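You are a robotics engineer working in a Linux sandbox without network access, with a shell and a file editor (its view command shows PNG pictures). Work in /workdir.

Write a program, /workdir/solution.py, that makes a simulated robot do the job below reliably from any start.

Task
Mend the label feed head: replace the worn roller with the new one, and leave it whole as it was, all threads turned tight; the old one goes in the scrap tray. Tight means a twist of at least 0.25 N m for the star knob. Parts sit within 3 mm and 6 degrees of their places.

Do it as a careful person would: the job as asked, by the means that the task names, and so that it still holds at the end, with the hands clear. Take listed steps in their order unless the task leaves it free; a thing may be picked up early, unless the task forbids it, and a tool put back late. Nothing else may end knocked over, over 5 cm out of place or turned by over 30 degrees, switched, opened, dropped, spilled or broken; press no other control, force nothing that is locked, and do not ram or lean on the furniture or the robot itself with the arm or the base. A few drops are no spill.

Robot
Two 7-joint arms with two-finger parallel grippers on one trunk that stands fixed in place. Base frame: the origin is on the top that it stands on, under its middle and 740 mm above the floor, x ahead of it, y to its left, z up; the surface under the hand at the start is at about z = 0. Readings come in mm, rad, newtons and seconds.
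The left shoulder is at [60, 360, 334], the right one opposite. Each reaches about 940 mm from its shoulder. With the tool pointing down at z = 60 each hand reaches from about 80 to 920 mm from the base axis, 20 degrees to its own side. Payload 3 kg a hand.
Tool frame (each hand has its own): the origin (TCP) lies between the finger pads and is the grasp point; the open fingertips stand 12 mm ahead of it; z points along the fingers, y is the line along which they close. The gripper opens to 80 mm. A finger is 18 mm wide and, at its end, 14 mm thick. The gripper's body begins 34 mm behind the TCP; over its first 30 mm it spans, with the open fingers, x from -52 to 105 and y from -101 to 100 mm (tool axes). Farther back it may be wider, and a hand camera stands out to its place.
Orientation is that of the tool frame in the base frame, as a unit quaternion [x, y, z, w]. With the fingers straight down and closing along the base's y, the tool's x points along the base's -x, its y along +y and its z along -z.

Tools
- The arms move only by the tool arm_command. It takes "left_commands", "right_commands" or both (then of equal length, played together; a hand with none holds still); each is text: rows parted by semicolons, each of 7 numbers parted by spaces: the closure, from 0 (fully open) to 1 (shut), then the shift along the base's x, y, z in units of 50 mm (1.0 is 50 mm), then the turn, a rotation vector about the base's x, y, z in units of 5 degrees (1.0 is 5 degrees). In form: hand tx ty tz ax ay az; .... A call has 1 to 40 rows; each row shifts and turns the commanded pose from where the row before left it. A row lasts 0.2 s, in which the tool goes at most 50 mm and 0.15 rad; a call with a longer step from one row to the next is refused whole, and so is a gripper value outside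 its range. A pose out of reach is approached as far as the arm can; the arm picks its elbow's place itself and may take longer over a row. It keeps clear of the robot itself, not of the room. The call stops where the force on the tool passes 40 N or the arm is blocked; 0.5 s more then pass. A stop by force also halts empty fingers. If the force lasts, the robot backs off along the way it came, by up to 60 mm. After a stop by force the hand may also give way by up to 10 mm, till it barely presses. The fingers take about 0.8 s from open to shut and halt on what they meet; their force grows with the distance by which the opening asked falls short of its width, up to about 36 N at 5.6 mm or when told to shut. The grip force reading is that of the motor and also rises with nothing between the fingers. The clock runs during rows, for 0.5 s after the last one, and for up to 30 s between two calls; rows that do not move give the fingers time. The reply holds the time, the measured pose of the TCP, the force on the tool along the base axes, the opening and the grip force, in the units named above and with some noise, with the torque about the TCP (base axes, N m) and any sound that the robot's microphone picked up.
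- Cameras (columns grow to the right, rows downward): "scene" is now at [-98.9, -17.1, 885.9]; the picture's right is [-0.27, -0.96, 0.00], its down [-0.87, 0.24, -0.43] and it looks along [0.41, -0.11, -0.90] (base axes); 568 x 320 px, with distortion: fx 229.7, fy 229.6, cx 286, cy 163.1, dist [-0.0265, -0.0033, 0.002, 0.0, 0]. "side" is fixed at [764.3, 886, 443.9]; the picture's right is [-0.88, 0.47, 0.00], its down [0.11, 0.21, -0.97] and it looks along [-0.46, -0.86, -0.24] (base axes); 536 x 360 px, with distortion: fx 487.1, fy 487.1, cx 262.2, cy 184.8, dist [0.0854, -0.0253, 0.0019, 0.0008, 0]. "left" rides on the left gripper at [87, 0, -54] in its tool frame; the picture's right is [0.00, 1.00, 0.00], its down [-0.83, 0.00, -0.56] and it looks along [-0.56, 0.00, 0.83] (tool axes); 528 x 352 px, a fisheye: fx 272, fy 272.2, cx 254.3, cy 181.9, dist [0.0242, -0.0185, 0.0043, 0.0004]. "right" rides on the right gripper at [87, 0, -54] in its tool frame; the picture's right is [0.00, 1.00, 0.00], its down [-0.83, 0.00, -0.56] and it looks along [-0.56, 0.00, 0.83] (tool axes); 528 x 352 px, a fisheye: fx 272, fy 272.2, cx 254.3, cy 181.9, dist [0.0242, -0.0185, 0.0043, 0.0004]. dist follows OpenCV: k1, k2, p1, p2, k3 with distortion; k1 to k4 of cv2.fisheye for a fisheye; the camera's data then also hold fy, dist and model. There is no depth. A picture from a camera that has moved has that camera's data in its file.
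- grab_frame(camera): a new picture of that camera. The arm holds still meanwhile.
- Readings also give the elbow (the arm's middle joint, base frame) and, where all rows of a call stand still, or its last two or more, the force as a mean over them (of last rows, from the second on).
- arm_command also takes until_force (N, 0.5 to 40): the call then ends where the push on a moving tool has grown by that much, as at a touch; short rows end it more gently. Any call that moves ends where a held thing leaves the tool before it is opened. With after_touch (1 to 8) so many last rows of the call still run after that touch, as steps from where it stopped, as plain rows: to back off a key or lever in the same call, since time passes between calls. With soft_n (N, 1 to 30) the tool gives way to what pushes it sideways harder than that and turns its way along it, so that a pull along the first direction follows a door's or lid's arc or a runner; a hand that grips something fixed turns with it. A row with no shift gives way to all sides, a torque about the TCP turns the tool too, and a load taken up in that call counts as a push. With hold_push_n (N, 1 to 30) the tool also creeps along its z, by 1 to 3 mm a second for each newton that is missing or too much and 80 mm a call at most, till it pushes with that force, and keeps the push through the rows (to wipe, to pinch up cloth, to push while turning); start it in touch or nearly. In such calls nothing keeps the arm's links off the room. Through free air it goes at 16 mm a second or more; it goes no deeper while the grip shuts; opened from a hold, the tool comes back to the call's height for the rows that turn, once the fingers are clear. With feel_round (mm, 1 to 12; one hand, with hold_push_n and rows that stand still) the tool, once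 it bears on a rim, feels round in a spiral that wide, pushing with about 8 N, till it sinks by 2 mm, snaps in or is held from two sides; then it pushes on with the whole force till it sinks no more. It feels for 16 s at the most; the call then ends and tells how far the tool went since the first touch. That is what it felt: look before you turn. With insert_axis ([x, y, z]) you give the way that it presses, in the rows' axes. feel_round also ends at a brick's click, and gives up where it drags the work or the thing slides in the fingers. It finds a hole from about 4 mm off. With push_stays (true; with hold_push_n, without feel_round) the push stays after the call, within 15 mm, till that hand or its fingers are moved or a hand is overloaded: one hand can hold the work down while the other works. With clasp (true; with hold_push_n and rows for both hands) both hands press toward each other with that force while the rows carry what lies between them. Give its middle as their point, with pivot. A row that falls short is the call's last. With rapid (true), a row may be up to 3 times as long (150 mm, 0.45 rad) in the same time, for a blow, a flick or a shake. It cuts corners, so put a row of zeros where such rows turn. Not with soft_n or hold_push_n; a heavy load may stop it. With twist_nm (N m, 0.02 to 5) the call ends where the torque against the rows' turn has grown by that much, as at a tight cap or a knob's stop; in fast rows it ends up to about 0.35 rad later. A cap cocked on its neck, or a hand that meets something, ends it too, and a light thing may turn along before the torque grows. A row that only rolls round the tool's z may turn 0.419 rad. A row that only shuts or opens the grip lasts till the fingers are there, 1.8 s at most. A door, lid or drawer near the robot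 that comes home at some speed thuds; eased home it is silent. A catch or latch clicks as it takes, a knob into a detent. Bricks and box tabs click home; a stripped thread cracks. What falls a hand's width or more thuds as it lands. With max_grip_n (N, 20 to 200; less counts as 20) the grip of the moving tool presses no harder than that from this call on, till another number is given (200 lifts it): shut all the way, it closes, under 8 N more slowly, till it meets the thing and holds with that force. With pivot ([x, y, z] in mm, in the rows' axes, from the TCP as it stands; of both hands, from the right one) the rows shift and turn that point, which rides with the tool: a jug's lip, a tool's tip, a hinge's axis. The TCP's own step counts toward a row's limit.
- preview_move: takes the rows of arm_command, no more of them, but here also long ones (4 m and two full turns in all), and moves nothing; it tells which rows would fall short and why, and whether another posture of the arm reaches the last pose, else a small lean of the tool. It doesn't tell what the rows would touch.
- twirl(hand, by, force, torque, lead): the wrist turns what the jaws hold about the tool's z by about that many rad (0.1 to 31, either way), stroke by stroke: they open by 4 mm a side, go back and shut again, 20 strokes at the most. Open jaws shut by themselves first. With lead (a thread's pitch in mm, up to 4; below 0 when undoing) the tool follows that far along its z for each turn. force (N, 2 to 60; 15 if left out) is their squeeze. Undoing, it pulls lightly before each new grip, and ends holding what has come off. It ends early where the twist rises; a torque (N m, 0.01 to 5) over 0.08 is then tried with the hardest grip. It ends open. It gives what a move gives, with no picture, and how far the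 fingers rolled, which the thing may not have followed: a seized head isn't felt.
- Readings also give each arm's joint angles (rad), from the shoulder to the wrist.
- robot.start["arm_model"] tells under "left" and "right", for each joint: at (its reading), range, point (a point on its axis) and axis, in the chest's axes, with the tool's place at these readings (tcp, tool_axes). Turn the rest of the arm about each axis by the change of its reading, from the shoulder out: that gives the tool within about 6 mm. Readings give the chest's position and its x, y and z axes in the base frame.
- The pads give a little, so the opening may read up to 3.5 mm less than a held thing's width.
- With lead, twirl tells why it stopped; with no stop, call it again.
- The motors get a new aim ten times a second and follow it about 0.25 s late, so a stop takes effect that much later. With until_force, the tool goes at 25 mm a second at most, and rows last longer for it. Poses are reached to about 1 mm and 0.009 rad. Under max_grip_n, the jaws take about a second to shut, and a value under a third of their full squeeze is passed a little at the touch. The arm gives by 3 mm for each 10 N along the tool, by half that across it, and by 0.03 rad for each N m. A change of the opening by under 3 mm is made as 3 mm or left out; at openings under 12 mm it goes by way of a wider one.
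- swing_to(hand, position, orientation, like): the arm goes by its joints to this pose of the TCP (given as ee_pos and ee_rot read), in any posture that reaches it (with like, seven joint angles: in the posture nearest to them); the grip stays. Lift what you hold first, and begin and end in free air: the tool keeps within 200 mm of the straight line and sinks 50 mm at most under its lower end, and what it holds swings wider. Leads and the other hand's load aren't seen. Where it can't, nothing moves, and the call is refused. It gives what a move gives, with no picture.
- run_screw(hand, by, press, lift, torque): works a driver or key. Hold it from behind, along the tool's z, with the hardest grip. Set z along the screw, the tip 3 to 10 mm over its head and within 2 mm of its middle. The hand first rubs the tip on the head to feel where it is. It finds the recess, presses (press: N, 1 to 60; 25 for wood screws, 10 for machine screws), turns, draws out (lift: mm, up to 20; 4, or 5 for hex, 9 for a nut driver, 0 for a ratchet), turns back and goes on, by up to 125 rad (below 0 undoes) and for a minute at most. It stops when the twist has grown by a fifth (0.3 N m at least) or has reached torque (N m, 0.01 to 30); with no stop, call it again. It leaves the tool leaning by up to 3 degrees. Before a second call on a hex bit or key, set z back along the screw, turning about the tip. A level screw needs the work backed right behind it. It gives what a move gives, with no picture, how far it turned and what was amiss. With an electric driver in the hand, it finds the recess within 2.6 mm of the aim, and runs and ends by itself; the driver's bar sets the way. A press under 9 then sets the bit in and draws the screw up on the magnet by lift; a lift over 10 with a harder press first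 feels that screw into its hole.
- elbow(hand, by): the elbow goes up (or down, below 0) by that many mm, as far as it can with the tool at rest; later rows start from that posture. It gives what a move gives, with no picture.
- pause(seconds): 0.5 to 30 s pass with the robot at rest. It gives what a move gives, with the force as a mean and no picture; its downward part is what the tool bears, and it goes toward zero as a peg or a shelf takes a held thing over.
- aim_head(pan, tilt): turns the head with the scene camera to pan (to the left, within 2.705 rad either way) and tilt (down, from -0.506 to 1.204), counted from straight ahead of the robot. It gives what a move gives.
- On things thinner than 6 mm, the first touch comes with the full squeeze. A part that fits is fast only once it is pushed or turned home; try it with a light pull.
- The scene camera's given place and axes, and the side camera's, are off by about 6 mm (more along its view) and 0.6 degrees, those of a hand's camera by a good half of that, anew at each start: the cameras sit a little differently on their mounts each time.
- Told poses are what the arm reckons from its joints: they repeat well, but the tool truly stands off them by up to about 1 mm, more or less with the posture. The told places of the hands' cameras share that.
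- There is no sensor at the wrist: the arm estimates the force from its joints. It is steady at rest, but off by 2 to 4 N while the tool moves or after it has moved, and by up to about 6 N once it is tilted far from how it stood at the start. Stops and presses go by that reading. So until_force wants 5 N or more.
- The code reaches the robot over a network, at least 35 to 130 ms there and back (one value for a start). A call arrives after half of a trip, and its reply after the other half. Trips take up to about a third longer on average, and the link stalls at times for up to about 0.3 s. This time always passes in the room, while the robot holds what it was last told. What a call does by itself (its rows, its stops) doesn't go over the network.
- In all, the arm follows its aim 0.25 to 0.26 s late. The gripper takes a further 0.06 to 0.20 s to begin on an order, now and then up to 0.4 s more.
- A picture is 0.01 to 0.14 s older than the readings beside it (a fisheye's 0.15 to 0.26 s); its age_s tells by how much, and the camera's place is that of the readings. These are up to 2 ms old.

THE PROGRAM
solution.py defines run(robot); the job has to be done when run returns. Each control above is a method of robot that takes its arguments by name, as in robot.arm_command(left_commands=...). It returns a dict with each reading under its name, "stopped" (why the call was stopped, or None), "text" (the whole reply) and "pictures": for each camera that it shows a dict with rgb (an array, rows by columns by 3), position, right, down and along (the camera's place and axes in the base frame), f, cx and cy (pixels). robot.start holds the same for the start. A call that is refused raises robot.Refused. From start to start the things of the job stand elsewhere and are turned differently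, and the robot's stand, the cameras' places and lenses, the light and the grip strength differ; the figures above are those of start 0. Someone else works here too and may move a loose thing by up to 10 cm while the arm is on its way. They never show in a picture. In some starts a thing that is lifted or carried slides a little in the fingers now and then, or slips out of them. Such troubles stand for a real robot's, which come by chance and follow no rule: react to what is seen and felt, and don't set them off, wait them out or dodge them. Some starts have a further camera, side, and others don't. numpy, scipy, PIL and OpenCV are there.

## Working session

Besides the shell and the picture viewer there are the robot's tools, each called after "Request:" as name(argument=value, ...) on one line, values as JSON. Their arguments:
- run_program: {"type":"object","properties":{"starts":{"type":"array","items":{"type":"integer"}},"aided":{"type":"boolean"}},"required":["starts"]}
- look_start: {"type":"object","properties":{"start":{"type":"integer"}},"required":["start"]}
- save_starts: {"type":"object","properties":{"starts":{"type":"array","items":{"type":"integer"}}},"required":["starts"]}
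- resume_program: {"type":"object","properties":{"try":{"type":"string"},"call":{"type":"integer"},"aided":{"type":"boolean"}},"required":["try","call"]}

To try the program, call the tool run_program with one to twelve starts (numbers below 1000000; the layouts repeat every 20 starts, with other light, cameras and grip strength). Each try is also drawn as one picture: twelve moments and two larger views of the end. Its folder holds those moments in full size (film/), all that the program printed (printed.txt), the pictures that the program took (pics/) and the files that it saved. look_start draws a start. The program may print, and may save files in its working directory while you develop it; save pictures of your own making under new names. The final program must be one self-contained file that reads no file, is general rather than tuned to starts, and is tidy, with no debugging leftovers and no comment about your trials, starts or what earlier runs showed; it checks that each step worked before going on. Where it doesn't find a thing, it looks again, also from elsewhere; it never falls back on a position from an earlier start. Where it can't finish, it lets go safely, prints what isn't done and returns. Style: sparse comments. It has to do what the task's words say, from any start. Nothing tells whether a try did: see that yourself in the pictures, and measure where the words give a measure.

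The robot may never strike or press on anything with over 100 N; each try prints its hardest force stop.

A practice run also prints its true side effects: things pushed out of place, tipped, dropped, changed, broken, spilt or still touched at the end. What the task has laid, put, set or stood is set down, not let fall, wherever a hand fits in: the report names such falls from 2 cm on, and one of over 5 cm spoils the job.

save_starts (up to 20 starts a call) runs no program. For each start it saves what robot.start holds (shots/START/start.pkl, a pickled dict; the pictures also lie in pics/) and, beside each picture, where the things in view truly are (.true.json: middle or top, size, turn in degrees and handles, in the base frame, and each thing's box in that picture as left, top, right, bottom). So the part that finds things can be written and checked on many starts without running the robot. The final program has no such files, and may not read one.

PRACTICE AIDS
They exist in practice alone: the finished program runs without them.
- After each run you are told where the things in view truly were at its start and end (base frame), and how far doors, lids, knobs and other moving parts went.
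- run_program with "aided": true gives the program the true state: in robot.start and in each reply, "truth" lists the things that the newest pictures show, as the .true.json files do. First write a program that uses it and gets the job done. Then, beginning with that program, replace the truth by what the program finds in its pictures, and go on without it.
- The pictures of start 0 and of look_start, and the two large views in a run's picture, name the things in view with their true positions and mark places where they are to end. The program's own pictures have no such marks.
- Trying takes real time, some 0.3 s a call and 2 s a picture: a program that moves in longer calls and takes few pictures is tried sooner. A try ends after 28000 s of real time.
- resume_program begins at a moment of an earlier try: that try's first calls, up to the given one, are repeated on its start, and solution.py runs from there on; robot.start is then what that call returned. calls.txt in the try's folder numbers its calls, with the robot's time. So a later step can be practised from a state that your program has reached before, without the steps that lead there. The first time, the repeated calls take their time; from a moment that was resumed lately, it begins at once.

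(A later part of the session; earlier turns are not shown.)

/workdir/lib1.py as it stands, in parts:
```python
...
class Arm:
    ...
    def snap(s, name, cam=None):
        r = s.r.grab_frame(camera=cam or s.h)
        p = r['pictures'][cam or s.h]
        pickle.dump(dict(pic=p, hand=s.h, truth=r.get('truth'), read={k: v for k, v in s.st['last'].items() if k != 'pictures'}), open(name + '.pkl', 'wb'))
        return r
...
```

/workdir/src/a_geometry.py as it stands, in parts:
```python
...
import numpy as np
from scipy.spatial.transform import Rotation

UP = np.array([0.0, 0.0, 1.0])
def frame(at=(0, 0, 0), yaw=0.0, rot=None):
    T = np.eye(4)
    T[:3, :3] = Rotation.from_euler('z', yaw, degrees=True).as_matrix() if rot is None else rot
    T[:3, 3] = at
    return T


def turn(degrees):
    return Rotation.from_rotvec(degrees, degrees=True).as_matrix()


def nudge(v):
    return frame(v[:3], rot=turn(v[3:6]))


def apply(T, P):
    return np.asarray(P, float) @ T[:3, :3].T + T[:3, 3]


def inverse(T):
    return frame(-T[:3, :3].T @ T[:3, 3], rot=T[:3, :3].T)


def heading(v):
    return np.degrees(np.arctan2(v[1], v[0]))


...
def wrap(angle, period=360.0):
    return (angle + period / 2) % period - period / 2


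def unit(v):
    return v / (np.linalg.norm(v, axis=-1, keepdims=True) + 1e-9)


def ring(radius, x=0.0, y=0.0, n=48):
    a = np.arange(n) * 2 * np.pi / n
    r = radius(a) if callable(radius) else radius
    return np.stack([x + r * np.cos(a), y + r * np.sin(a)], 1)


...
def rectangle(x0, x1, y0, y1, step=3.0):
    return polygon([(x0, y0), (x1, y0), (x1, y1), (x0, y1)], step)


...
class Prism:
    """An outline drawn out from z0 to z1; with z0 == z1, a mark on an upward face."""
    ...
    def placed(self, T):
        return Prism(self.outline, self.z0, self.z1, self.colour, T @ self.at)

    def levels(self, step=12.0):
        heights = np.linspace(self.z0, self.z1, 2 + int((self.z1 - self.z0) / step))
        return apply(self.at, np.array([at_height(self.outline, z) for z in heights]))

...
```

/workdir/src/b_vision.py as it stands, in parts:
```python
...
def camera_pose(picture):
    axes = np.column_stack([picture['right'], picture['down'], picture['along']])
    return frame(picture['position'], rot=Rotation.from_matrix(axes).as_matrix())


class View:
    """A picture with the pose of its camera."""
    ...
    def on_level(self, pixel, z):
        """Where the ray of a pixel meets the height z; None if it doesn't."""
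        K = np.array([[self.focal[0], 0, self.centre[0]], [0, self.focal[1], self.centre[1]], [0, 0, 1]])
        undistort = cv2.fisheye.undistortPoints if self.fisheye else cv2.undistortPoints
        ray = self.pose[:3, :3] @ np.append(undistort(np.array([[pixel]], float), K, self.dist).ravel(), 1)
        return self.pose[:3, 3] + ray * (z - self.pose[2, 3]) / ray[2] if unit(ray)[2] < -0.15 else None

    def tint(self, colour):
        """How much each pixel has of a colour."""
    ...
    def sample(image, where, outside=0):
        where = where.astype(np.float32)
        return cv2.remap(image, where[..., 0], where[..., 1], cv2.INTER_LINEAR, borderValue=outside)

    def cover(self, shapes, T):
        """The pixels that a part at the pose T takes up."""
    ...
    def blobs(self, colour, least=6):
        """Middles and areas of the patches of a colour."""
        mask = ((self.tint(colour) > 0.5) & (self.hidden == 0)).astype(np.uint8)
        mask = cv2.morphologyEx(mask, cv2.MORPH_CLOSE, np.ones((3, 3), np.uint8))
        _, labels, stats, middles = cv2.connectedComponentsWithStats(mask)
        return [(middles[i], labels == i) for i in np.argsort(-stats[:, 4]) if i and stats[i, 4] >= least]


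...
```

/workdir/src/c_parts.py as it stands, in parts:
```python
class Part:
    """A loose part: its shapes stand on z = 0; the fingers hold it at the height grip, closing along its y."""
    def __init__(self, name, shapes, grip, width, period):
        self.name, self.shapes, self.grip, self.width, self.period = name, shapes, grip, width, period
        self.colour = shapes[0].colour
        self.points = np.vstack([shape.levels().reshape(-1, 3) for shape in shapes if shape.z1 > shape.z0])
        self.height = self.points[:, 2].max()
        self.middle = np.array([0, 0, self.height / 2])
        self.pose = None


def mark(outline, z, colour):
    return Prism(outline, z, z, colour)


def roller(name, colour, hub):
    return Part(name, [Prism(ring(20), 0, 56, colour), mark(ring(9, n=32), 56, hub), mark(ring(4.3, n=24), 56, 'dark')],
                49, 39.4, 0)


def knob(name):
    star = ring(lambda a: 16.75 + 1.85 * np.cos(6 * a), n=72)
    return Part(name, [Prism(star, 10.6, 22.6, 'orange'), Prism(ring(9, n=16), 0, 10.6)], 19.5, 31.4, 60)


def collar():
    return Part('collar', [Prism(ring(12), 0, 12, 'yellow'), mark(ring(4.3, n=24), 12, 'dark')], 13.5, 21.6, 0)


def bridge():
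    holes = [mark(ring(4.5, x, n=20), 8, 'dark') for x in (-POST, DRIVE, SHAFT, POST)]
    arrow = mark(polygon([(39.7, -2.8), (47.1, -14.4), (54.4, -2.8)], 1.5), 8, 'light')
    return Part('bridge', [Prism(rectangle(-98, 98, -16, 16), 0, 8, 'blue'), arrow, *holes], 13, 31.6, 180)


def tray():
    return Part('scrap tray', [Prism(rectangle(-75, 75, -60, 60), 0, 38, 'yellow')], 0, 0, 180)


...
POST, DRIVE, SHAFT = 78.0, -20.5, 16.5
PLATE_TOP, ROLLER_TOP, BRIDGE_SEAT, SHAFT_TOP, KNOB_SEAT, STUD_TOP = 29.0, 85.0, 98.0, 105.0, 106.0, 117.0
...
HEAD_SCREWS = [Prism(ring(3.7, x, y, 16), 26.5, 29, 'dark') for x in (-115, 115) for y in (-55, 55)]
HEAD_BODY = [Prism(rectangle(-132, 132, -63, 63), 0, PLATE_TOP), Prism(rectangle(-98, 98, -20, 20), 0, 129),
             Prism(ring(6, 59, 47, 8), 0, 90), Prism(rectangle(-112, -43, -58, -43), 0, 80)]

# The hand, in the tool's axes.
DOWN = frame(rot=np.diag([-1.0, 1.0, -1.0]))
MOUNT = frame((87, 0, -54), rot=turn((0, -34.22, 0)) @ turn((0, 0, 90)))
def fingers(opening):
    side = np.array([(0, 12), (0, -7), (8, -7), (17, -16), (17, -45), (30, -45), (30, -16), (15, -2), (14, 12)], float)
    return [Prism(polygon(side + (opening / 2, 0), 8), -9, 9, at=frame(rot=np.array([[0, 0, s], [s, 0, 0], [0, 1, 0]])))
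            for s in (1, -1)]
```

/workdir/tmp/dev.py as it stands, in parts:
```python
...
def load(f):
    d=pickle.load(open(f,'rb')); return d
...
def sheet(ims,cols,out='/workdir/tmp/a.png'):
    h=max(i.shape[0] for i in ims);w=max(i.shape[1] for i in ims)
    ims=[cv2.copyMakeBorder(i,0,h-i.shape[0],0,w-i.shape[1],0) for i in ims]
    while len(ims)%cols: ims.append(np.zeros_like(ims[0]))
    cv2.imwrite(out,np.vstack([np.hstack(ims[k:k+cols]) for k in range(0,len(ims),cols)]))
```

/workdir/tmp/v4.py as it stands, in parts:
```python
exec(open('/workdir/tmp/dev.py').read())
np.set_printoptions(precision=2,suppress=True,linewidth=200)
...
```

```bash
cd /workdir && python - <<'EOF'
s=open('src/c_parts.py').read()
s=s.replace("""    return Part(name, [Prism(ring(20), 0, 56, colour), mark(ring(9, n=32), 56, hub), mark(ring(4.3, n=24), 56, 'dark')],
                49, 39.4, 0)""","""    ends = [mark(ring(9, n=32), 56, hub), mark(ring(4.3, n=24), 56, 'dark')]
    return Part(name, [Prism(ring(20), 0.8, 55.2, colour), Prism(ring(9, n=8), 0, 56), *ends], 50, 39.4, 0)""")
s=s.replace("""        self.pose = None
""","""        self.pose = None
        self.seat, self.pin_top, self.seated = None, None, False

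    def terms(self, view, T):
        return [(view, shape, T) for shape in self.shapes if shape.colour]
""")
a=s.index("HEAD_BODY"); b=s.index("# The hand")
s=s[:a]+"""HEAD_BODY = [Prism(rectangle(-132, 132, -63, 63, 8), 0, PLATE_TOP), Prism(rectangle(-112, -43, -58, -43, 8), 0, 80),
             Prism(ring(6, 59, 47, 8), 0, 90), Prism(ring(16, DRIVE, n=16), 0, 97),
             *(Prism(ring(4, x, n=8), 0, SHAFT_TOP) for x in (DRIVE, SHAFT)),
             *(Prism(ring(r, x, n=8), 0, top) for x in (-POST, POST) for r, top in ((8, BRIDGE_SEAT), (4, STUD_TOP)))]

"""+s[b:]
s+='''

def hand_boxes(opening):
    """The room that the hand takes up, as lowest and highest corners."""
    pad = opening / 2 + 14
    return [((-9, -pad, -7), (9, pad, 12)), ((-10, -pad - 16, -45), (10, pad + 16, -7)),
            ((-36, -102, -110), (36, 102, -34)), ((-52, -25, -110), (105, 25, -34)), ((-55, -55, -280), (55, 55, -110))]
'''
open('src/c_parts.py','w').write(s)
EOF
cat > src/d_finding.py <<'EOF'
def settle(view, part, pose, spread, reaches=(12, 7, 4, 2, 2)):
    """Fits a part near a pose; spread tells how far it may shift and turn, about its middle in the base's axes."""
    middle = frame(apply(pose, part.middle))
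    before, after = inverse(view.pose) @ middle, inverse(middle) @ pose
    v, share = fit(lambda v: part.terms(view, before @ nudge(v) @ after), spread, reaches)
    return share, middle @ nudge(v) @ after


def best(fits):
    return max(fits, key=lambda found: found[0], default=(0.0, None))


def settle_upright(view, part, pose):
    turns = np.arange(0, 60, 20) if part.period == 60 else [0]
    spread = (15, 15, 0.01, 0.01, 0.01, 15 if part.period else 0.01)
    return best(settle(view, part, pose @ frame(yaw=yaw), spread) for yaw in turns)


def patches(view, part, floor):
    """Poses at which the part, standing on the height floor, would explain a patch of its colour."""
    found = []
    for pixel, mask in view.blobs(part.colour)[:12]:
        at = view.on_level(pixel, floor + 0.6 * part.height)
        if at is None:
            continue
        pose = frame((*at[:2], floor))
        if part.period == 180:
            pixels = np.argwhere(mask)[:, ::-1]
            spots = [view.on_level(p, floor + part.height) for p in pixels[::1 + len(pixels) // 150]]
            spots = np.array([spot[:2] for spot in spots if spot is not None] + [at[:2]] * 2)
            pose = frame((*at[:2], floor), heading(np.linalg.eigh(np.cov(spots.T))[1][:, 1]))
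        size = mask.sum() / max(view.cover(part.shapes, pose).sum(), 1)
        if 0.3 < size < 1.7:
            found.append((abs(np.log(size)), pose))
    return [pose for _, pose in sorted(found, key=lambda item: item[0])]


def find_head(view):
    """The head's pose, but for half a turn: two orange patches with a blue bar between them."""
    spots = [view.on_level(pixel, 123) for pixel, _ in view.blobs('orange', 12)[:12]]
    spots = [spot for spot in spots if spot is not None]
    found = []
    for i, a in enumerate(spots):
        for b in spots[:i]:
            pose = frame((*(a + b)[:2] / 2, 0), heading(b - a))
            bar = apply(pose, np.stack(np.meshgrid(np.arange(-50, 51, 5), (-8, 0, 8), KNOB_SEAT), -1))
            blue = view.sample(view.tint('blue'), view.pixels(bar[:, :, 0])).mean()
            found.append((blue - abs(np.linalg.norm(b - a) - 2 * POST) / 50, pose))
    merit, pose = best(found)
    return pose if merit > 0.2 else None


class Bench:
    """The bare stretches of the bench top and the leaflet that stands on it, as the scene camera shows them."""
    CELL = 5.0

    def __init__(self, view, head):
        self.cells = np.stack(np.meshgrid(np.arange(-100, 800, self.CELL), np.arange(-800, 800, self.CELL), 0.0,
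                                          indexing='ij'), -1)[:, :, 0]
        pixels = view.pixels(self.cells)
        chroma = cv2.GaussianBlur(view.chroma, (0, 0), 1.0)
        around = np.linalg.norm(self.cells - head[:3, 3], axis=2) < 300
        off_colour = np.linalg.norm(chroma - np.median(view.sample(chroma, pixels)[around], 0), axis=2)
        steps = cv2.morphologyEx(view.brightness, cv2.MORPH_GRADIENT, np.ones((3, 3), np.uint8))
        usual = np.median(view.sample(steps, pixels)[around])
        taken = ((off_colour > 0.06) | (steps > 0.06 + 1.5 * usual)).astype(np.uint8)
        taken = cv2.morphologyEx(taken, cv2.MORPH_CLOSE, np.ones((5, 5), np.uint8))
        self.room = self.CELL * cv2.distanceTransform(1 - view.sample(taken, pixels, 1), cv2.DIST_L2, 5)

        tall = self.cells[..., 0] > head[0, 3] + 100
        for z in np.arange(0, 200, 10):
            tall &= view.sample(taken, view.pixels(self.cells + z * UP)) > 0
        tall = cv2.morphologyEx(tall.astype(np.uint8), cv2.MORPH_OPEN, np.ones((3, 21), np.uint8))
        tall = cv2.dilate(tall, np.ones((1, 9), np.uint8))
        height = tall * np.minimum(30 + 2.6 * self.CELL * np.cumsum(tall, 0), 270)
        self.leaning = np.vstack([self.cells[::2, ::3][height[::2, ::3] > z] + z * UP for z in range(0, 270, 22)])

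    def room_at(self, points):
        index = (points[..., :2] - self.cells[0, 0, :2]) / self.CELL
        return View.sample(self.room, index[..., ::-1])
EOF
cat > src/e_arm.py <<'EOF'
class Mishap(Exception):
    """A step went wrong and may be tried again."""


class Unfinished(Exception):
    """The job can't go on."""


def tool_pose(at, yaw, tilt=(0, 0)):
    return frame(at, rot=turn((*tilt, 0)) @ turn((0, 0, yaw))) @ DOWN


def raised(T, by):
    return frame((0, 0, by)) @ T


def at_level(T, z):
    return raised(T, z - T[2, 3])


def apart(A, B):
    return np.linalg.norm(A[:2, 3] - B[:2, 3])


class Link:
    """The robot with its latest readings."""

    def __init__(self, robot):
        self.robot, self.reading = robot, robot.start

    def call(self, control, **arguments):
        self.reading = getattr(self.robot, control)(**arguments)
        return self.reading

    def picture(self, camera):
        return self.robot.grab_frame(camera=camera)['pictures'][camera]


class Arm:
    NEAR, FAR, TWIST = 275, 770, 150

    def __init__(self, link, hand):
        self.link, self.hand = link, hand
        self.side = 1 if hand == 'left' else -1
        self.shoulder = np.array(link.robot.start['arm_model'][hand]['point'][0][:2], float)
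        self.mount, self.calibrated = MOUNT, False
        self.opening = 80.0
        self.held, self.hold = None, None

    def read(self, name):
        return np.array(self.link.reading[f'{self.hand}_{name}'], float)

    @property
    def pose(self):
        return frame(self.read('ee_pos'), rot=Rotation.from_quat(self.read('ee_rot')).as_matrix())

    def radius(self, T):
        return np.linalg.norm(T[:2, 3] - self.shoulder)

    def easy_yaw(self, T):
        """The yaw at which the wrist is in the middle of its range."""
        return heading(T[:2, 3] - self.shoulder) - 45 * self.side

    def angles(self, T):
        R = (T @ DOWN)[:3, :3]
        x, y, z, w = Rotation.from_matrix(R).as_quat()
        yaw = self.easy_yaw(T) + wrap(np.degrees(2 * np.arctan2(z, w)) - self.easy_yaw(T))
        return np.array([yaw, *Rotation.from_matrix(R @ turn((0, 0, -yaw))).as_rotvec(degrees=True)[:2]])

    def twist(self, T):
        return self.angles(T)[0] - self.easy_yaw(T)

    def likely(self, T):
        return self.NEAR <= self.radius(T) <= self.FAR and abs(self.twist(T)) <= self.TWIST

    def path(self, poses, step, degrees):
        """Poses in small steps from the present one through the given ones."""
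        path = [self.pose]
        for goal in poses:
            a, b = (np.append(T[:3, 3], self.angles(T)) for T in (path[-1], goal))
            n = 1 + int(max(np.linalg.norm((b - a)[:3]) / step, np.linalg.norm((b - a)[3:]) / degrees))
            path += [tool_pose(p[:3], p[3], p[4:]) for p in np.linspace(a, b, n + 1)[1:]]
        return path

    def row(self, shift=(0, 0, 0), degrees=(0, 0, 0)):
        numbers = (1 - self.opening / 80, *np.divide(shift, 50), *np.divide(degrees, 5))
        return ' '.join(f'{number:.5f}' for number in numbers)

    def rows(self, poses, step=42, degrees=8):
        path = self.path(poses, step, degrees)
        return [self.row(b[:3, 3] - a[:3, 3], Rotation.from_matrix(b[:3, :3] @ a[:3, :3].T).as_rotvec(degrees=True))
                for a, b in zip(path, path[1:])]

    def reaches(self, *poses):
        rows = self.rows(poses, 150, 40)
        if len(rows) > 40:
            return False
        return 'fall short' not in self.link.robot.preview_move(**{f'{self.hand}_commands': ';'.join(rows)})['text']

    def send(self, rows, **limits):
        """Plays rows; tells whether one of the limits ended them."""
        for first in range(0, len(rows), 40):
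            reply = self.link.call('arm_command', **{f'{self.hand}_commands': ';'.join(rows[first:first + 40])}, **limits)
            if reply['stopped'] and self.held:
                self.link.call('pause', seconds=0.5)
            self.check_hold()
            if reply['stopped'] and limits:
                return True
            if reply['stopped'] or 'out of reach' in reply['text']:
                raise Mishap(f"the {self.hand} arm was held up: {reply['stopped'] or 'out of reach'}")
        return False

    def check_hold(self):
        part = self.held
        if part:
            part.pose = self.pose @ self.hold
            if self.read('gripper_width') < part.width - 8:
                self.held = None
                raise Mishap(f'the {part.name} slipped out of the fingers')

    def go(self, *poses, step=42, **limits):
        return self.send(self.rows(poses, step) + [self.row()] * 2, **limits)

    def align(self, goal, within=0.35):
        for _ in range(3):
            error = inverse(goal) @ self.pose
            turned = np.degrees(Rotation.from_matrix(error[:3, :3]).magnitude())
            if np.linalg.norm(error[:2, 3]) < within and abs(error[2, 3]) < 1 and turned < within:
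                return
            self.go(goal, step=20)

    def lift(self, by, force):
        """Moves straight up, or down below 0; tells whether it met that force."""
        n = 1 + int(abs(by) / 4)
        return self.send([self.row((0, 0, by / n))] * n + [self.row()], until_force=force)

    def spin(self, degrees, rise=0.0, **limits):
        n = 1 + int(abs(degrees) / 22)
        return self.send([self.row((0, 0, rise / n), (0, 0, degrees / n))] * n + [self.row()], **limits)

    def open(self, opening):
        self.held, self.opening = None, min(opening, 80.0)
        self.send([self.row()] * 2)

    def shut(self, part):
        self.opening = 0.0
        self.send([self.row()] * 3)
        if abs(self.read('gripper_width') - part.width) > 4.5:
            self.open(part.width + 20)
            raise Mishap(f'the fingers missed the {part.name}')
        self.held, self.hold = part, inverse(self.pose) @ part.pose

    def view(self):
        picture = self.link.picture(self.hand)
        tool = frame(self.read('ee_pos'), rot=(camera_pose(picture) @ inverse(MOUNT))[:3, :3])
        view = View(picture, tool @ self.mount)
        view.tool = tool
        view.hidden = view.cover(fingers(self.read('gripper_width') + (5 if self.held else 0)), tool)
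        if not self.held:
            view.hidden = cv2.dilate(view.hidden, np.ones((3, 3) if self.calibrated else (15, 15), np.uint8))
        return view

    def measure_hold(self):
        """Finds how the held part lies between the fingers."""
        view, part = self.view(), self.held
        centre = frame(part.grip * UP)
        before = inverse(self.mount) @ DOWN
        after = DOWN @ self.hold
        spread = (4, 1, 4, 0.7, 6, 1.5 if part.period else 0.01)

        def attempt(x, z, pitch):
            start = nudge((x, 0, z, 0, pitch, 0)) @ after
            v, share = fit(lambda v: part.terms(view, before @ nudge(v) @ start), spread, (10, 6, 3, 2, 2))
            return share, DOWN @ nudge(v) @ start

        share, hold = attempt(0, 0, 0)
        if share < 0.75:
            others = [attempt(x, z, pitch) for x in (-6, 0, 6) for z in (-7, -3, 2) for pitch in (-14, 0, 14)]
            share, hold = best([(share + 0.05, hold), *others])
        if share > 0.45:
            self.hold = hold
            part.pose = self.pose @ hold
        return share > 0.45

    def boxes(self, opening=None):
        boxes = hand_boxes(opening or max(self.opening, self.read('gripper_width')))
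        if self.held:
            points = apply(self.hold, self.held.points)
            boxes.append((points.min(0), points.max(0)))
        return np.array(boxes, float)

    def column(self):
        """The arm's base and shoulder."""
        at = frame((*self.shoulder, 0), heading(self.pose[:2, 3] - self.shoulder))
        return [Prism(ring(85, n=32), 0, 60, at=at), Prism(ring(65, n=32), 60, 270, at=at),
                Prism(rectangle(-60, 60, -125, 125, 12), 270, 400, at=at)]
EOF
cat > src/f_room.py <<'EOF'
TRUNK = [Prism(ring(58, n=24), 0, 115), Prism(rectangle(-120, 25, -25, 25, 12), 115, 500)]


def gap(points, tool, boxes):
    """The least distance from points to boxes that ride with the tool; below 0 where a point is inside."""
    Q = apply(inverse(tool), points)
    Q = Q[(np.abs(Q[:, :2]) < 170).all(1)]
    outside = np.abs(Q[:, None] - boxes.mean(1)) - (boxes[:, 1] - boxes[:, 0]) / 2
    return (np.linalg.norm(np.maximum(outside, 0), axis=2) + np.minimum(outside.max(2), 0)).min(initial=60)


class Workplace:
    """What stands where, and how the arms get about among it."""

    def __init__(self, robot):
        self.link = Link(robot)
        self.arms = [Arm(self.link, hand) for hand in ('left', 'right')]
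        self.knobs = [knob('first star knob'), knob('second star knob')]
        self.bridge, self.collar, self.tray = bridge(), collar(), tray()
        self.worn, self.new = roller('worn roller', 'dark', 'light'), roller('new roller', 'red', 'grey')
        self.parts = [*self.knobs, self.bridge, self.collar, self.tray, self.worn, self.new]
        self.head, self.bench = None, None

    def other(self, arm):
        return self.arms[arm is self.arms[0]]

    def obstacles(self, arm, but=None):
        shapes = TRUNK + self.other(arm).column()
        if self.head is not None:
            shapes += [shape.placed(self.head) for shape in HEAD_BODY]
        points = [shape.levels().reshape(-1, 3) for shape in shapes]
        points += [apply(p.pose, p.points) for p in self.parts if p.pose is not None and p not in (but, arm.held)]
        return np.vstack(points + ([self.bench.leaning] if self.bench else []))

    def routes(self, arm, goal):
        """Ways to the goal, the low and straight ones first."""
        start = arm.pose
        line = goal[:3, 3] - start[:3, 3]
        angles = (arm.angles(start) + arm.angles(goal)) / 2
        low = max(start[2, 3], goal[2, 3])
        for z in [low] + [z for z in (130, 165, 200, 260, 340, 400) if z > low]:
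            for aside in (0, 60, -60, 140, -140):
                at = start[:3, 3] + line / 2 + aside * unit(np.cross(UP, line))
                middle = at_level(tool_pose(at, angles[0], angles[1:]), z)
                yield [at_level(start, z), middle, at_level(goal, z), goal]
                if z > goal[2, 3] + 20:
                    yield [at_level(start, z), middle, goal]
                if z > start[2, 3] + 20:
                    yield [raised(start, 10), middle, at_level(goal, z), goal]

    def route(self, arm, goal, *onward):
        """A clear way that the arm can go to the goal, and on from there."""
        points, boxes = self.obstacles(arm), arm.boxes()
        margin = min(15, gap(points, arm.pose, boxes) - 2, gap(points, goal, boxes) - 2)
        inner = min(Arm.NEAR, arm.radius(arm.pose) - 5, arm.radius(goal) - 5)
        asked = 0
        for way in self.routes(arm, goal):
            wanted = [15 if min(apart(T, arm.pose), apart(T, goal)) > 25 else margin for T in arm.path(way, 20, 15)]
            if all(arm.radius(T) > inner and gap(points, T, boxes) >= min(least, margin + 8)
                   for T, least in zip(arm.path(way, 20, 15), wanted)):
                if arm.reaches(*way, *onward):
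                    return way
                asked += 1
                if asked == 5:
                    break
        return None

    def travel(self, arm, choices):
        """Goes to the first pose of the first choice whose poses can all be reached, and returns that choice."""
        for choice in choices:
            way = self.route(arm, *choice)
            if way:
                arm.go(*way)
                return choice
        raise Mishap(f'the {arm.hand} arm finds no clear way')

    def ranked(self, arm, tools, opening, but=None, count=5):
        """The most comfortable of some tool poses."""
        points, boxes = self.obstacles(arm, but), np.array(hand_boxes(opening), float)
        rated = [(min(gap(points, T, boxes), 25) - 0.04 * abs(arm.twist(T)), T) for T in tools if arm.likely(T)]
        return [T for merit, T in sorted(rated, key=lambda item: -item[0])[:count] if merit > -10]

    def park(self, arm):
        rests = [tool_pose((*(arm.shoulder + (x, arm.side * y)), 400), 0) for x, y in ((270, 280), (350, 200), (200, 350))]
        self.travel(arm, [[rest] for rest in rests])

    def overview(self, pan=0.0):
        self.link.call('aim_head', pan=pan, tilt=1.1)
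        picture = self.link.picture('scene')
        return View(picture, camera_pose(picture))

    def free_spots(self, part, arms):
        """Poses on the bare bench for a part, within reach of the arms; roomy ones near the head come first."""
        cells = self.bench.cells[::4, ::4].reshape(-1, 3)
        for arm in arms:
            cells = cells[np.abs(np.linalg.norm(cells[:, :2] - arm.shoulder, axis=1) - 500) < 190]
        others = np.vstack([apply(p.pose, p.points) for p in self.parts if p.pose is not None and p is not part])
        others = cKDTree(np.vstack([others, self.bench.leaning])[:, :2])
        long = part.period == 180
        axis = np.outer(np.linspace(-85, 85, 7) if long else [0], (1, 0, 0))
        spots = []
        for yaw in heading(self.head[:3, 0]) + np.array((0, -30, 30) if long else (0,)):
            line = cells[:, None] + apply(frame(yaw=yaw), axis)
            room = np.minimum(self.bench.room_at(line), others.query(line[..., :2])[0] - 10).min(1)
            cost = np.linalg.norm(cells - self.head[:3, 3], axis=1) - 4 * np.minimum(room, 75)
            spots += [(cost[i], frame(cells[i], yaw)) for i in np.flatnonzero(room > 45)]
        return [pose for _, pose in sorted(spots, key=lambda item: item[0])]
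EOF
sed -i 's/^from scipy.spatial.transform import Rotation/from scipy.spatial import cKDTree\nfrom scipy.spatial.transform import Rotation/' src/a_geometry.py
cat > tmp/v6.py <<'EOF'
exec(open('/workdir/tmp/dev.py').read())
np.set_printoptions(precision=1,suppress=True,linewidth=200)
ims=[]
for st in range(20):
    s=pickle.load(open(f'shots/{st}/start.pkl','rb')); p=s['pictures']['scene']; v=View(p,camera_pose(p))
    T={t['name']:t for f in glob.glob(f'shots/{st}/pics/*.true.json') for t in json.load(open(f))['things'] if 'centre' in t}
    H=find_head(v)
    out=[st,'head',None if H is None else (H[:2,3]-T['blue bridge']['centre'][:2],round(wrap(heading(H[:3,0])+90,180),1))]
    for part,n in ((roller('n','red','grey'),'new roller'),(tray(),'scrap tray')):
        ps=patches(v,part,0)
        out+=[n,[q[:2,3]-T[n]['centre'][:2] for q in ps]]
    print(*out)
for st in (1,4,7,15):
    p=load(f'runs/006_start{st}/scene0.pkl')['pic']; v=View(p,camera_pose(p)); H=find_head(v); B=Bench(v,H)
    im=View.sample(v.rgb,v.pixels(B.cells))[...,::-1].astype(np.uint8).copy()
    im2=im.copy(); im2[B.room==0]=(0,0,0); im2[B.room>45,1]=255
    L=B.leaning; ix=((L[:,:2]-B.cells[0,0,:2])/5).astype(int)
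    for (i,j),z in zip(ix,L[:,2]): im2[i,j]=(0,int(z*.9),255)
    ims+= [cv2.resize(i[::-1,::-1],None,fx=2.5,fy=2.5,interpolation=0) for i in (im,im2)]
sheet(ims,2)
EOF
python tmp/v6.py
```

```text
0 head (array([ 9.3, -8.9]), np.float64(0.0)) new roller [array([ 2.7, -9. ])] scrap tray [array([ 9.7, -3.8])]
1 head (array([-4.5, -0.2]), np.float64(0.1)) new roller [array([  -16.5, -1605.3]), array([-9.,  0.])] scrap tray [array([5.7, 0.9])]
2 head (array([ 1.7, -6.6]), np.float64(-0.4)) new roller [array([  107.3, -1560.2]), array([ 1.2, -7.2])] scrap tray [array([22.7, -9. ])]
3 head (array([28.1, -2.2]), np.float64(-0.4)) new roller [array([25.5,  2.6])] scrap tray [array([32.5, -3.9])]
4 head (array([ 8. , 17.2]), np.float64(0.2)) new roller [array([ 6.1, 18.1])] scrap tray [array([ 3.6, 16.8])]
5 head (array([ 3.5, 13.8]), np.float64(-0.2)) new roller [array([   65.3, -1579. ]), array([ 2.7, 13.6])] scrap tray [array([-1.1, 19.5])]
6 head (array([ 8.7, -8. ]), np.float64(-0.1)) new roller [array([ 3.3, -6.6])] scrap tray [array([ 7.6, -8.2])]
7 head (array([13.9,  6.2]), np.float64(0.6)) new roller [array([5.2, 6.4])] scrap tray [array([12.7,  1.4])]
8 head (array([3.3, 6.9]), np.float64(0.1)) new roller [array([2.4, 6. ])] scrap tray [array([-0.7,  7.5])]Traceback (most recent call last):
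  File "/workdir/tmp/v6.py", line 11, in <module>
    out+=[n,[q[:2,3]-T[n]['centre'][:2] for q in ps]]
                     ~^^^
KeyError: 'scrap tray'
```

View /workdir/tmp/a.png

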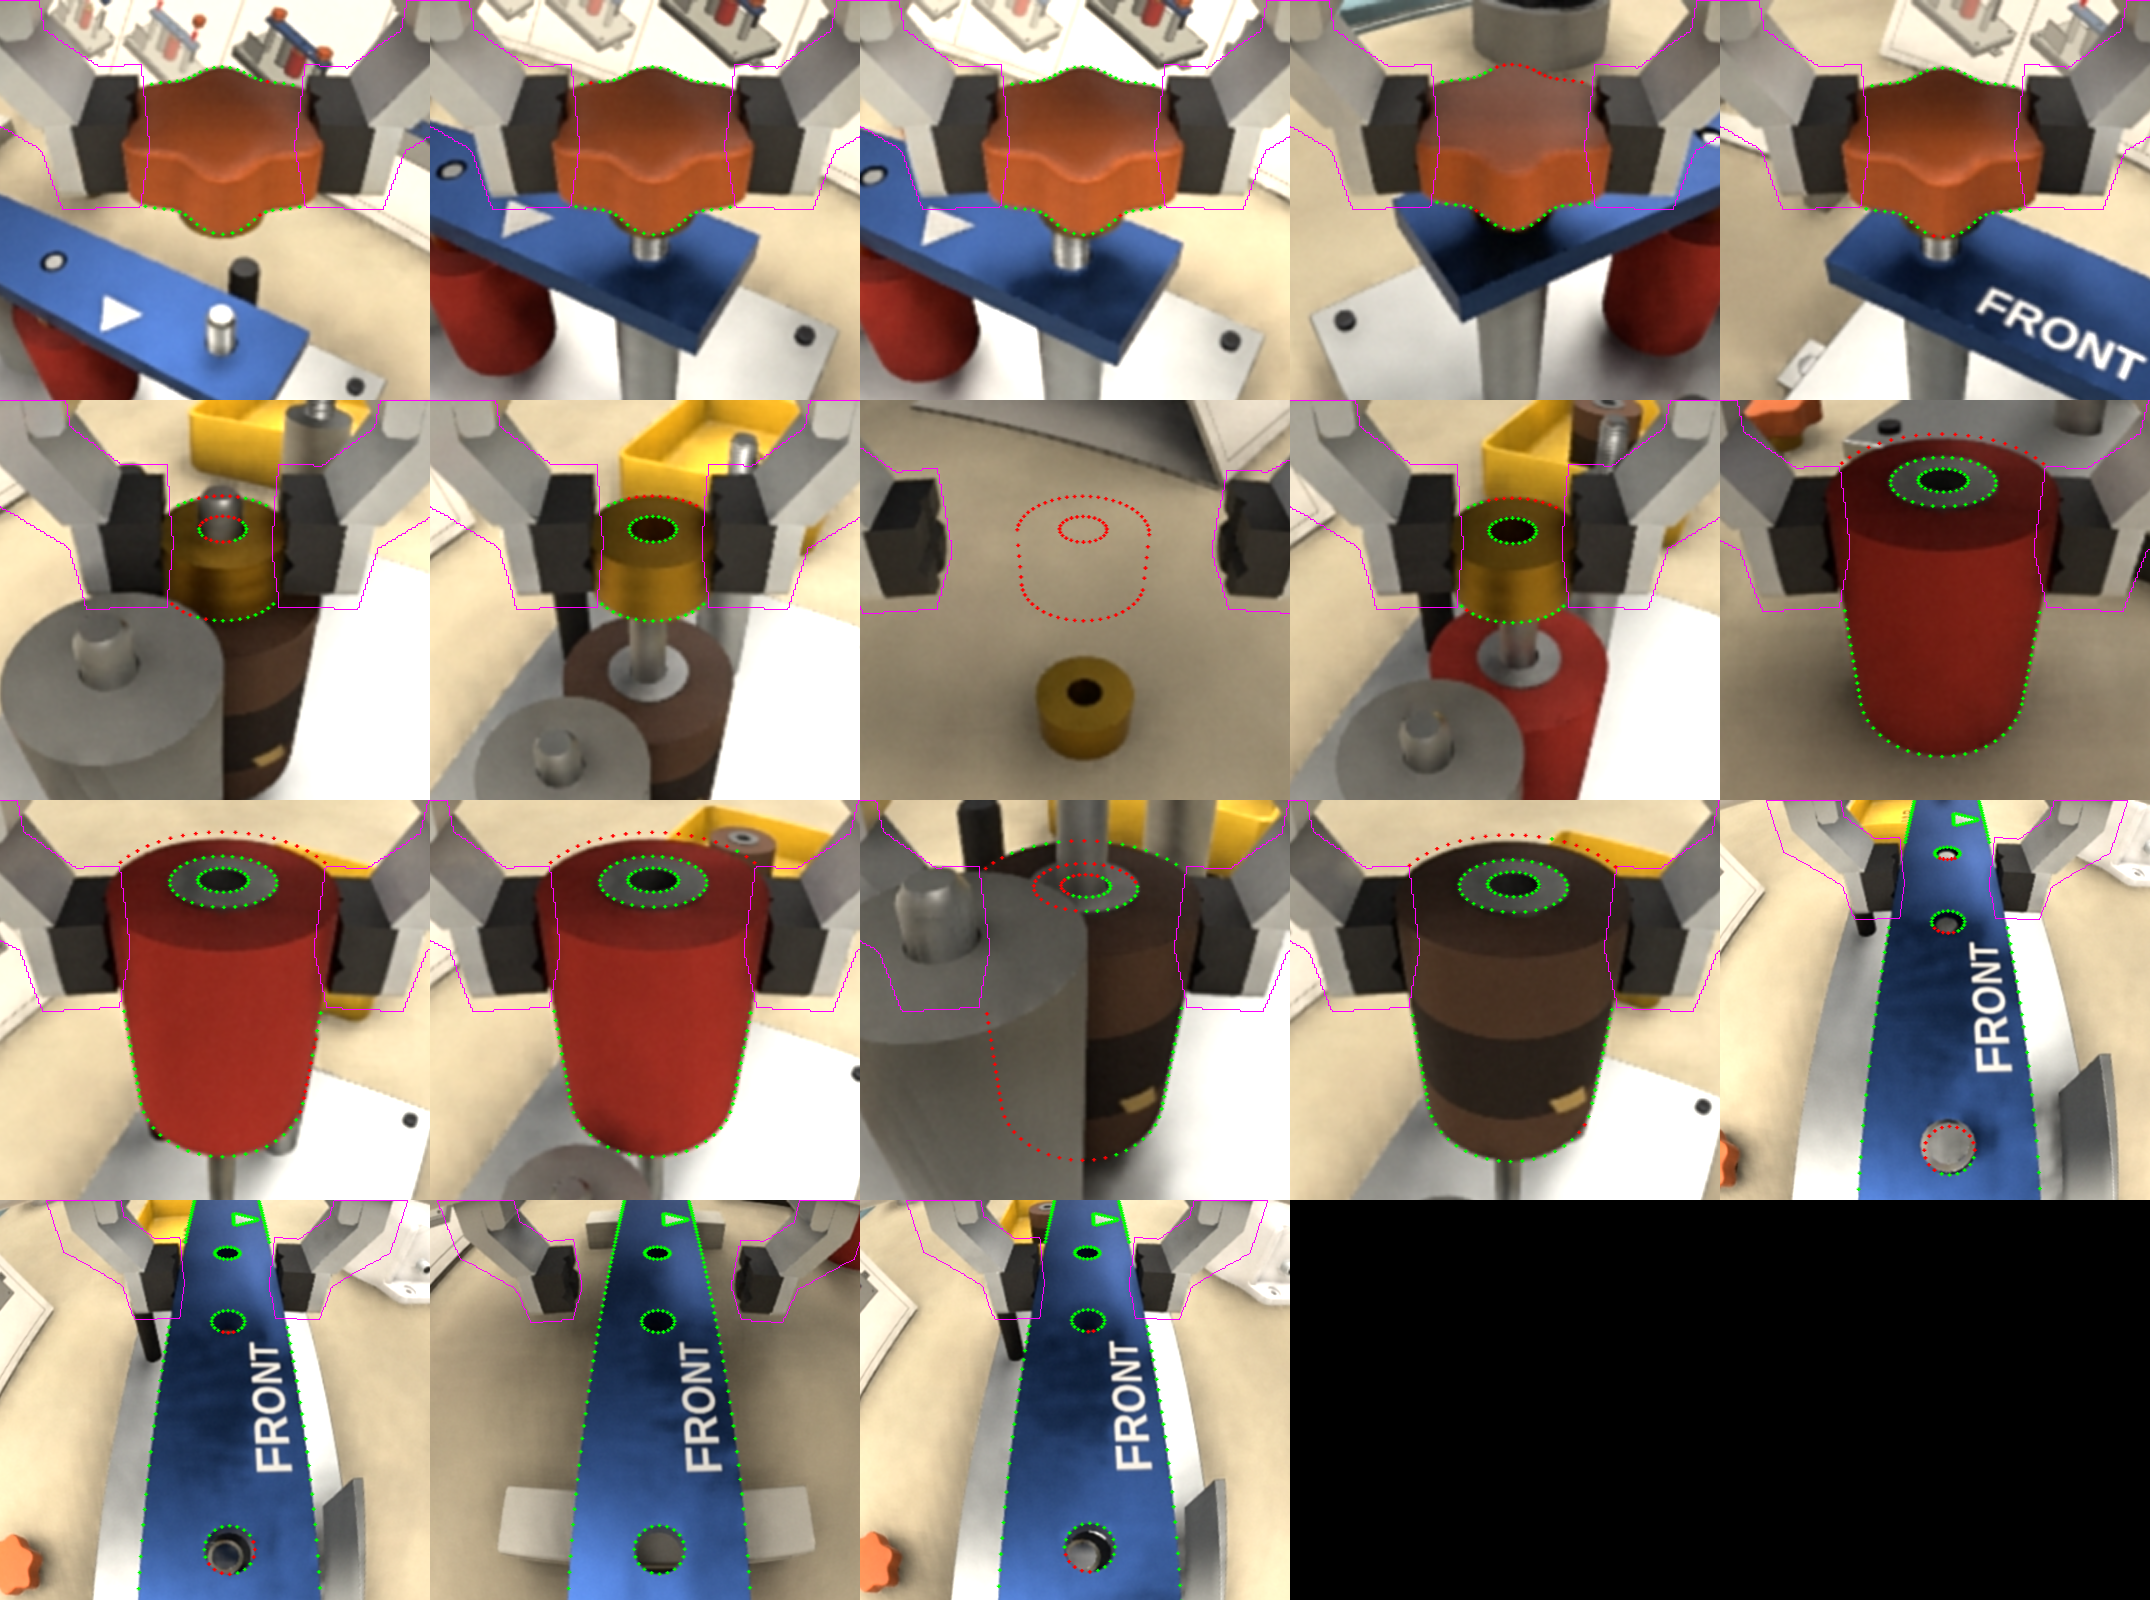

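```bash
cd /workdir && sed -i "s/out+=\[n,\[q\[:2,3\]-T\[n\]\['centre'\]\[:2\] for q in ps\]\]/out+=[n,[q[:2,3]-(T[n]['centre'][:2] if n in T else 0) for q in ps]]/; s/for st in range(20)/for st in range(9,20)/" tmp/v6.py && python tmp/v6.py | sed 's/array//g; s/np.float64//g'
```

```text
9 head (([2.3, 6.6]), (-0.3)) new roller [([-4.8,  3. ])] scrap tray [([ 295.7, -164.5])]
10 head (([0.3, 3.1]), (0.4)) new roller [([-2.6,  2. ])] scrap tray [([-4.5,  2.7])]
11 head (([25.2, -4.1]), (-0.1)) new roller [([  120.2, -1629.6]), ([19.9, -1.5])] scrap tray [([48.7, -8.5])]
12 head (([10.6,  5.3]), (0.8)) new roller [([8. , 2.5])] scrap tray [([10.3,  7.4])]
13 head (([-7.5,  6. ]), (-0.7)) new roller [([-8.3,  6.9])] scrap tray [([-15.4,   0.7])]
14 head (([24. , 13.9]), (0.8)) new roller [([24.3, 13.3])] scrap tray [([ 323.1, -156.5])]
15 head (([ 3.7, -8. ]), (-0.6)) new roller [([ 3.6, -7.1])] scrap tray [([-1.2, -4.8])]
16 head (([-8. ,  6.3]), (-0.4)) new roller [([-12. ,   8.4])] scrap tray [([-10.2,   7.7])]
17 head (([13.7,  3.8]), (0.1)) new roller [([12.6,  3.5])] scrap tray [([ 310.3, -167.6])]
18 head (([8.4, 5.9]), (0.3)) new roller [([2.5, 7.7])] scrap tray [([ 306.1, -169.7])]
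19 head (([ 1.3, -2.8]), (0.4)) new roller [([ 0.7, -4.2])] scrap tray [([-2.2, -5.5])]
```

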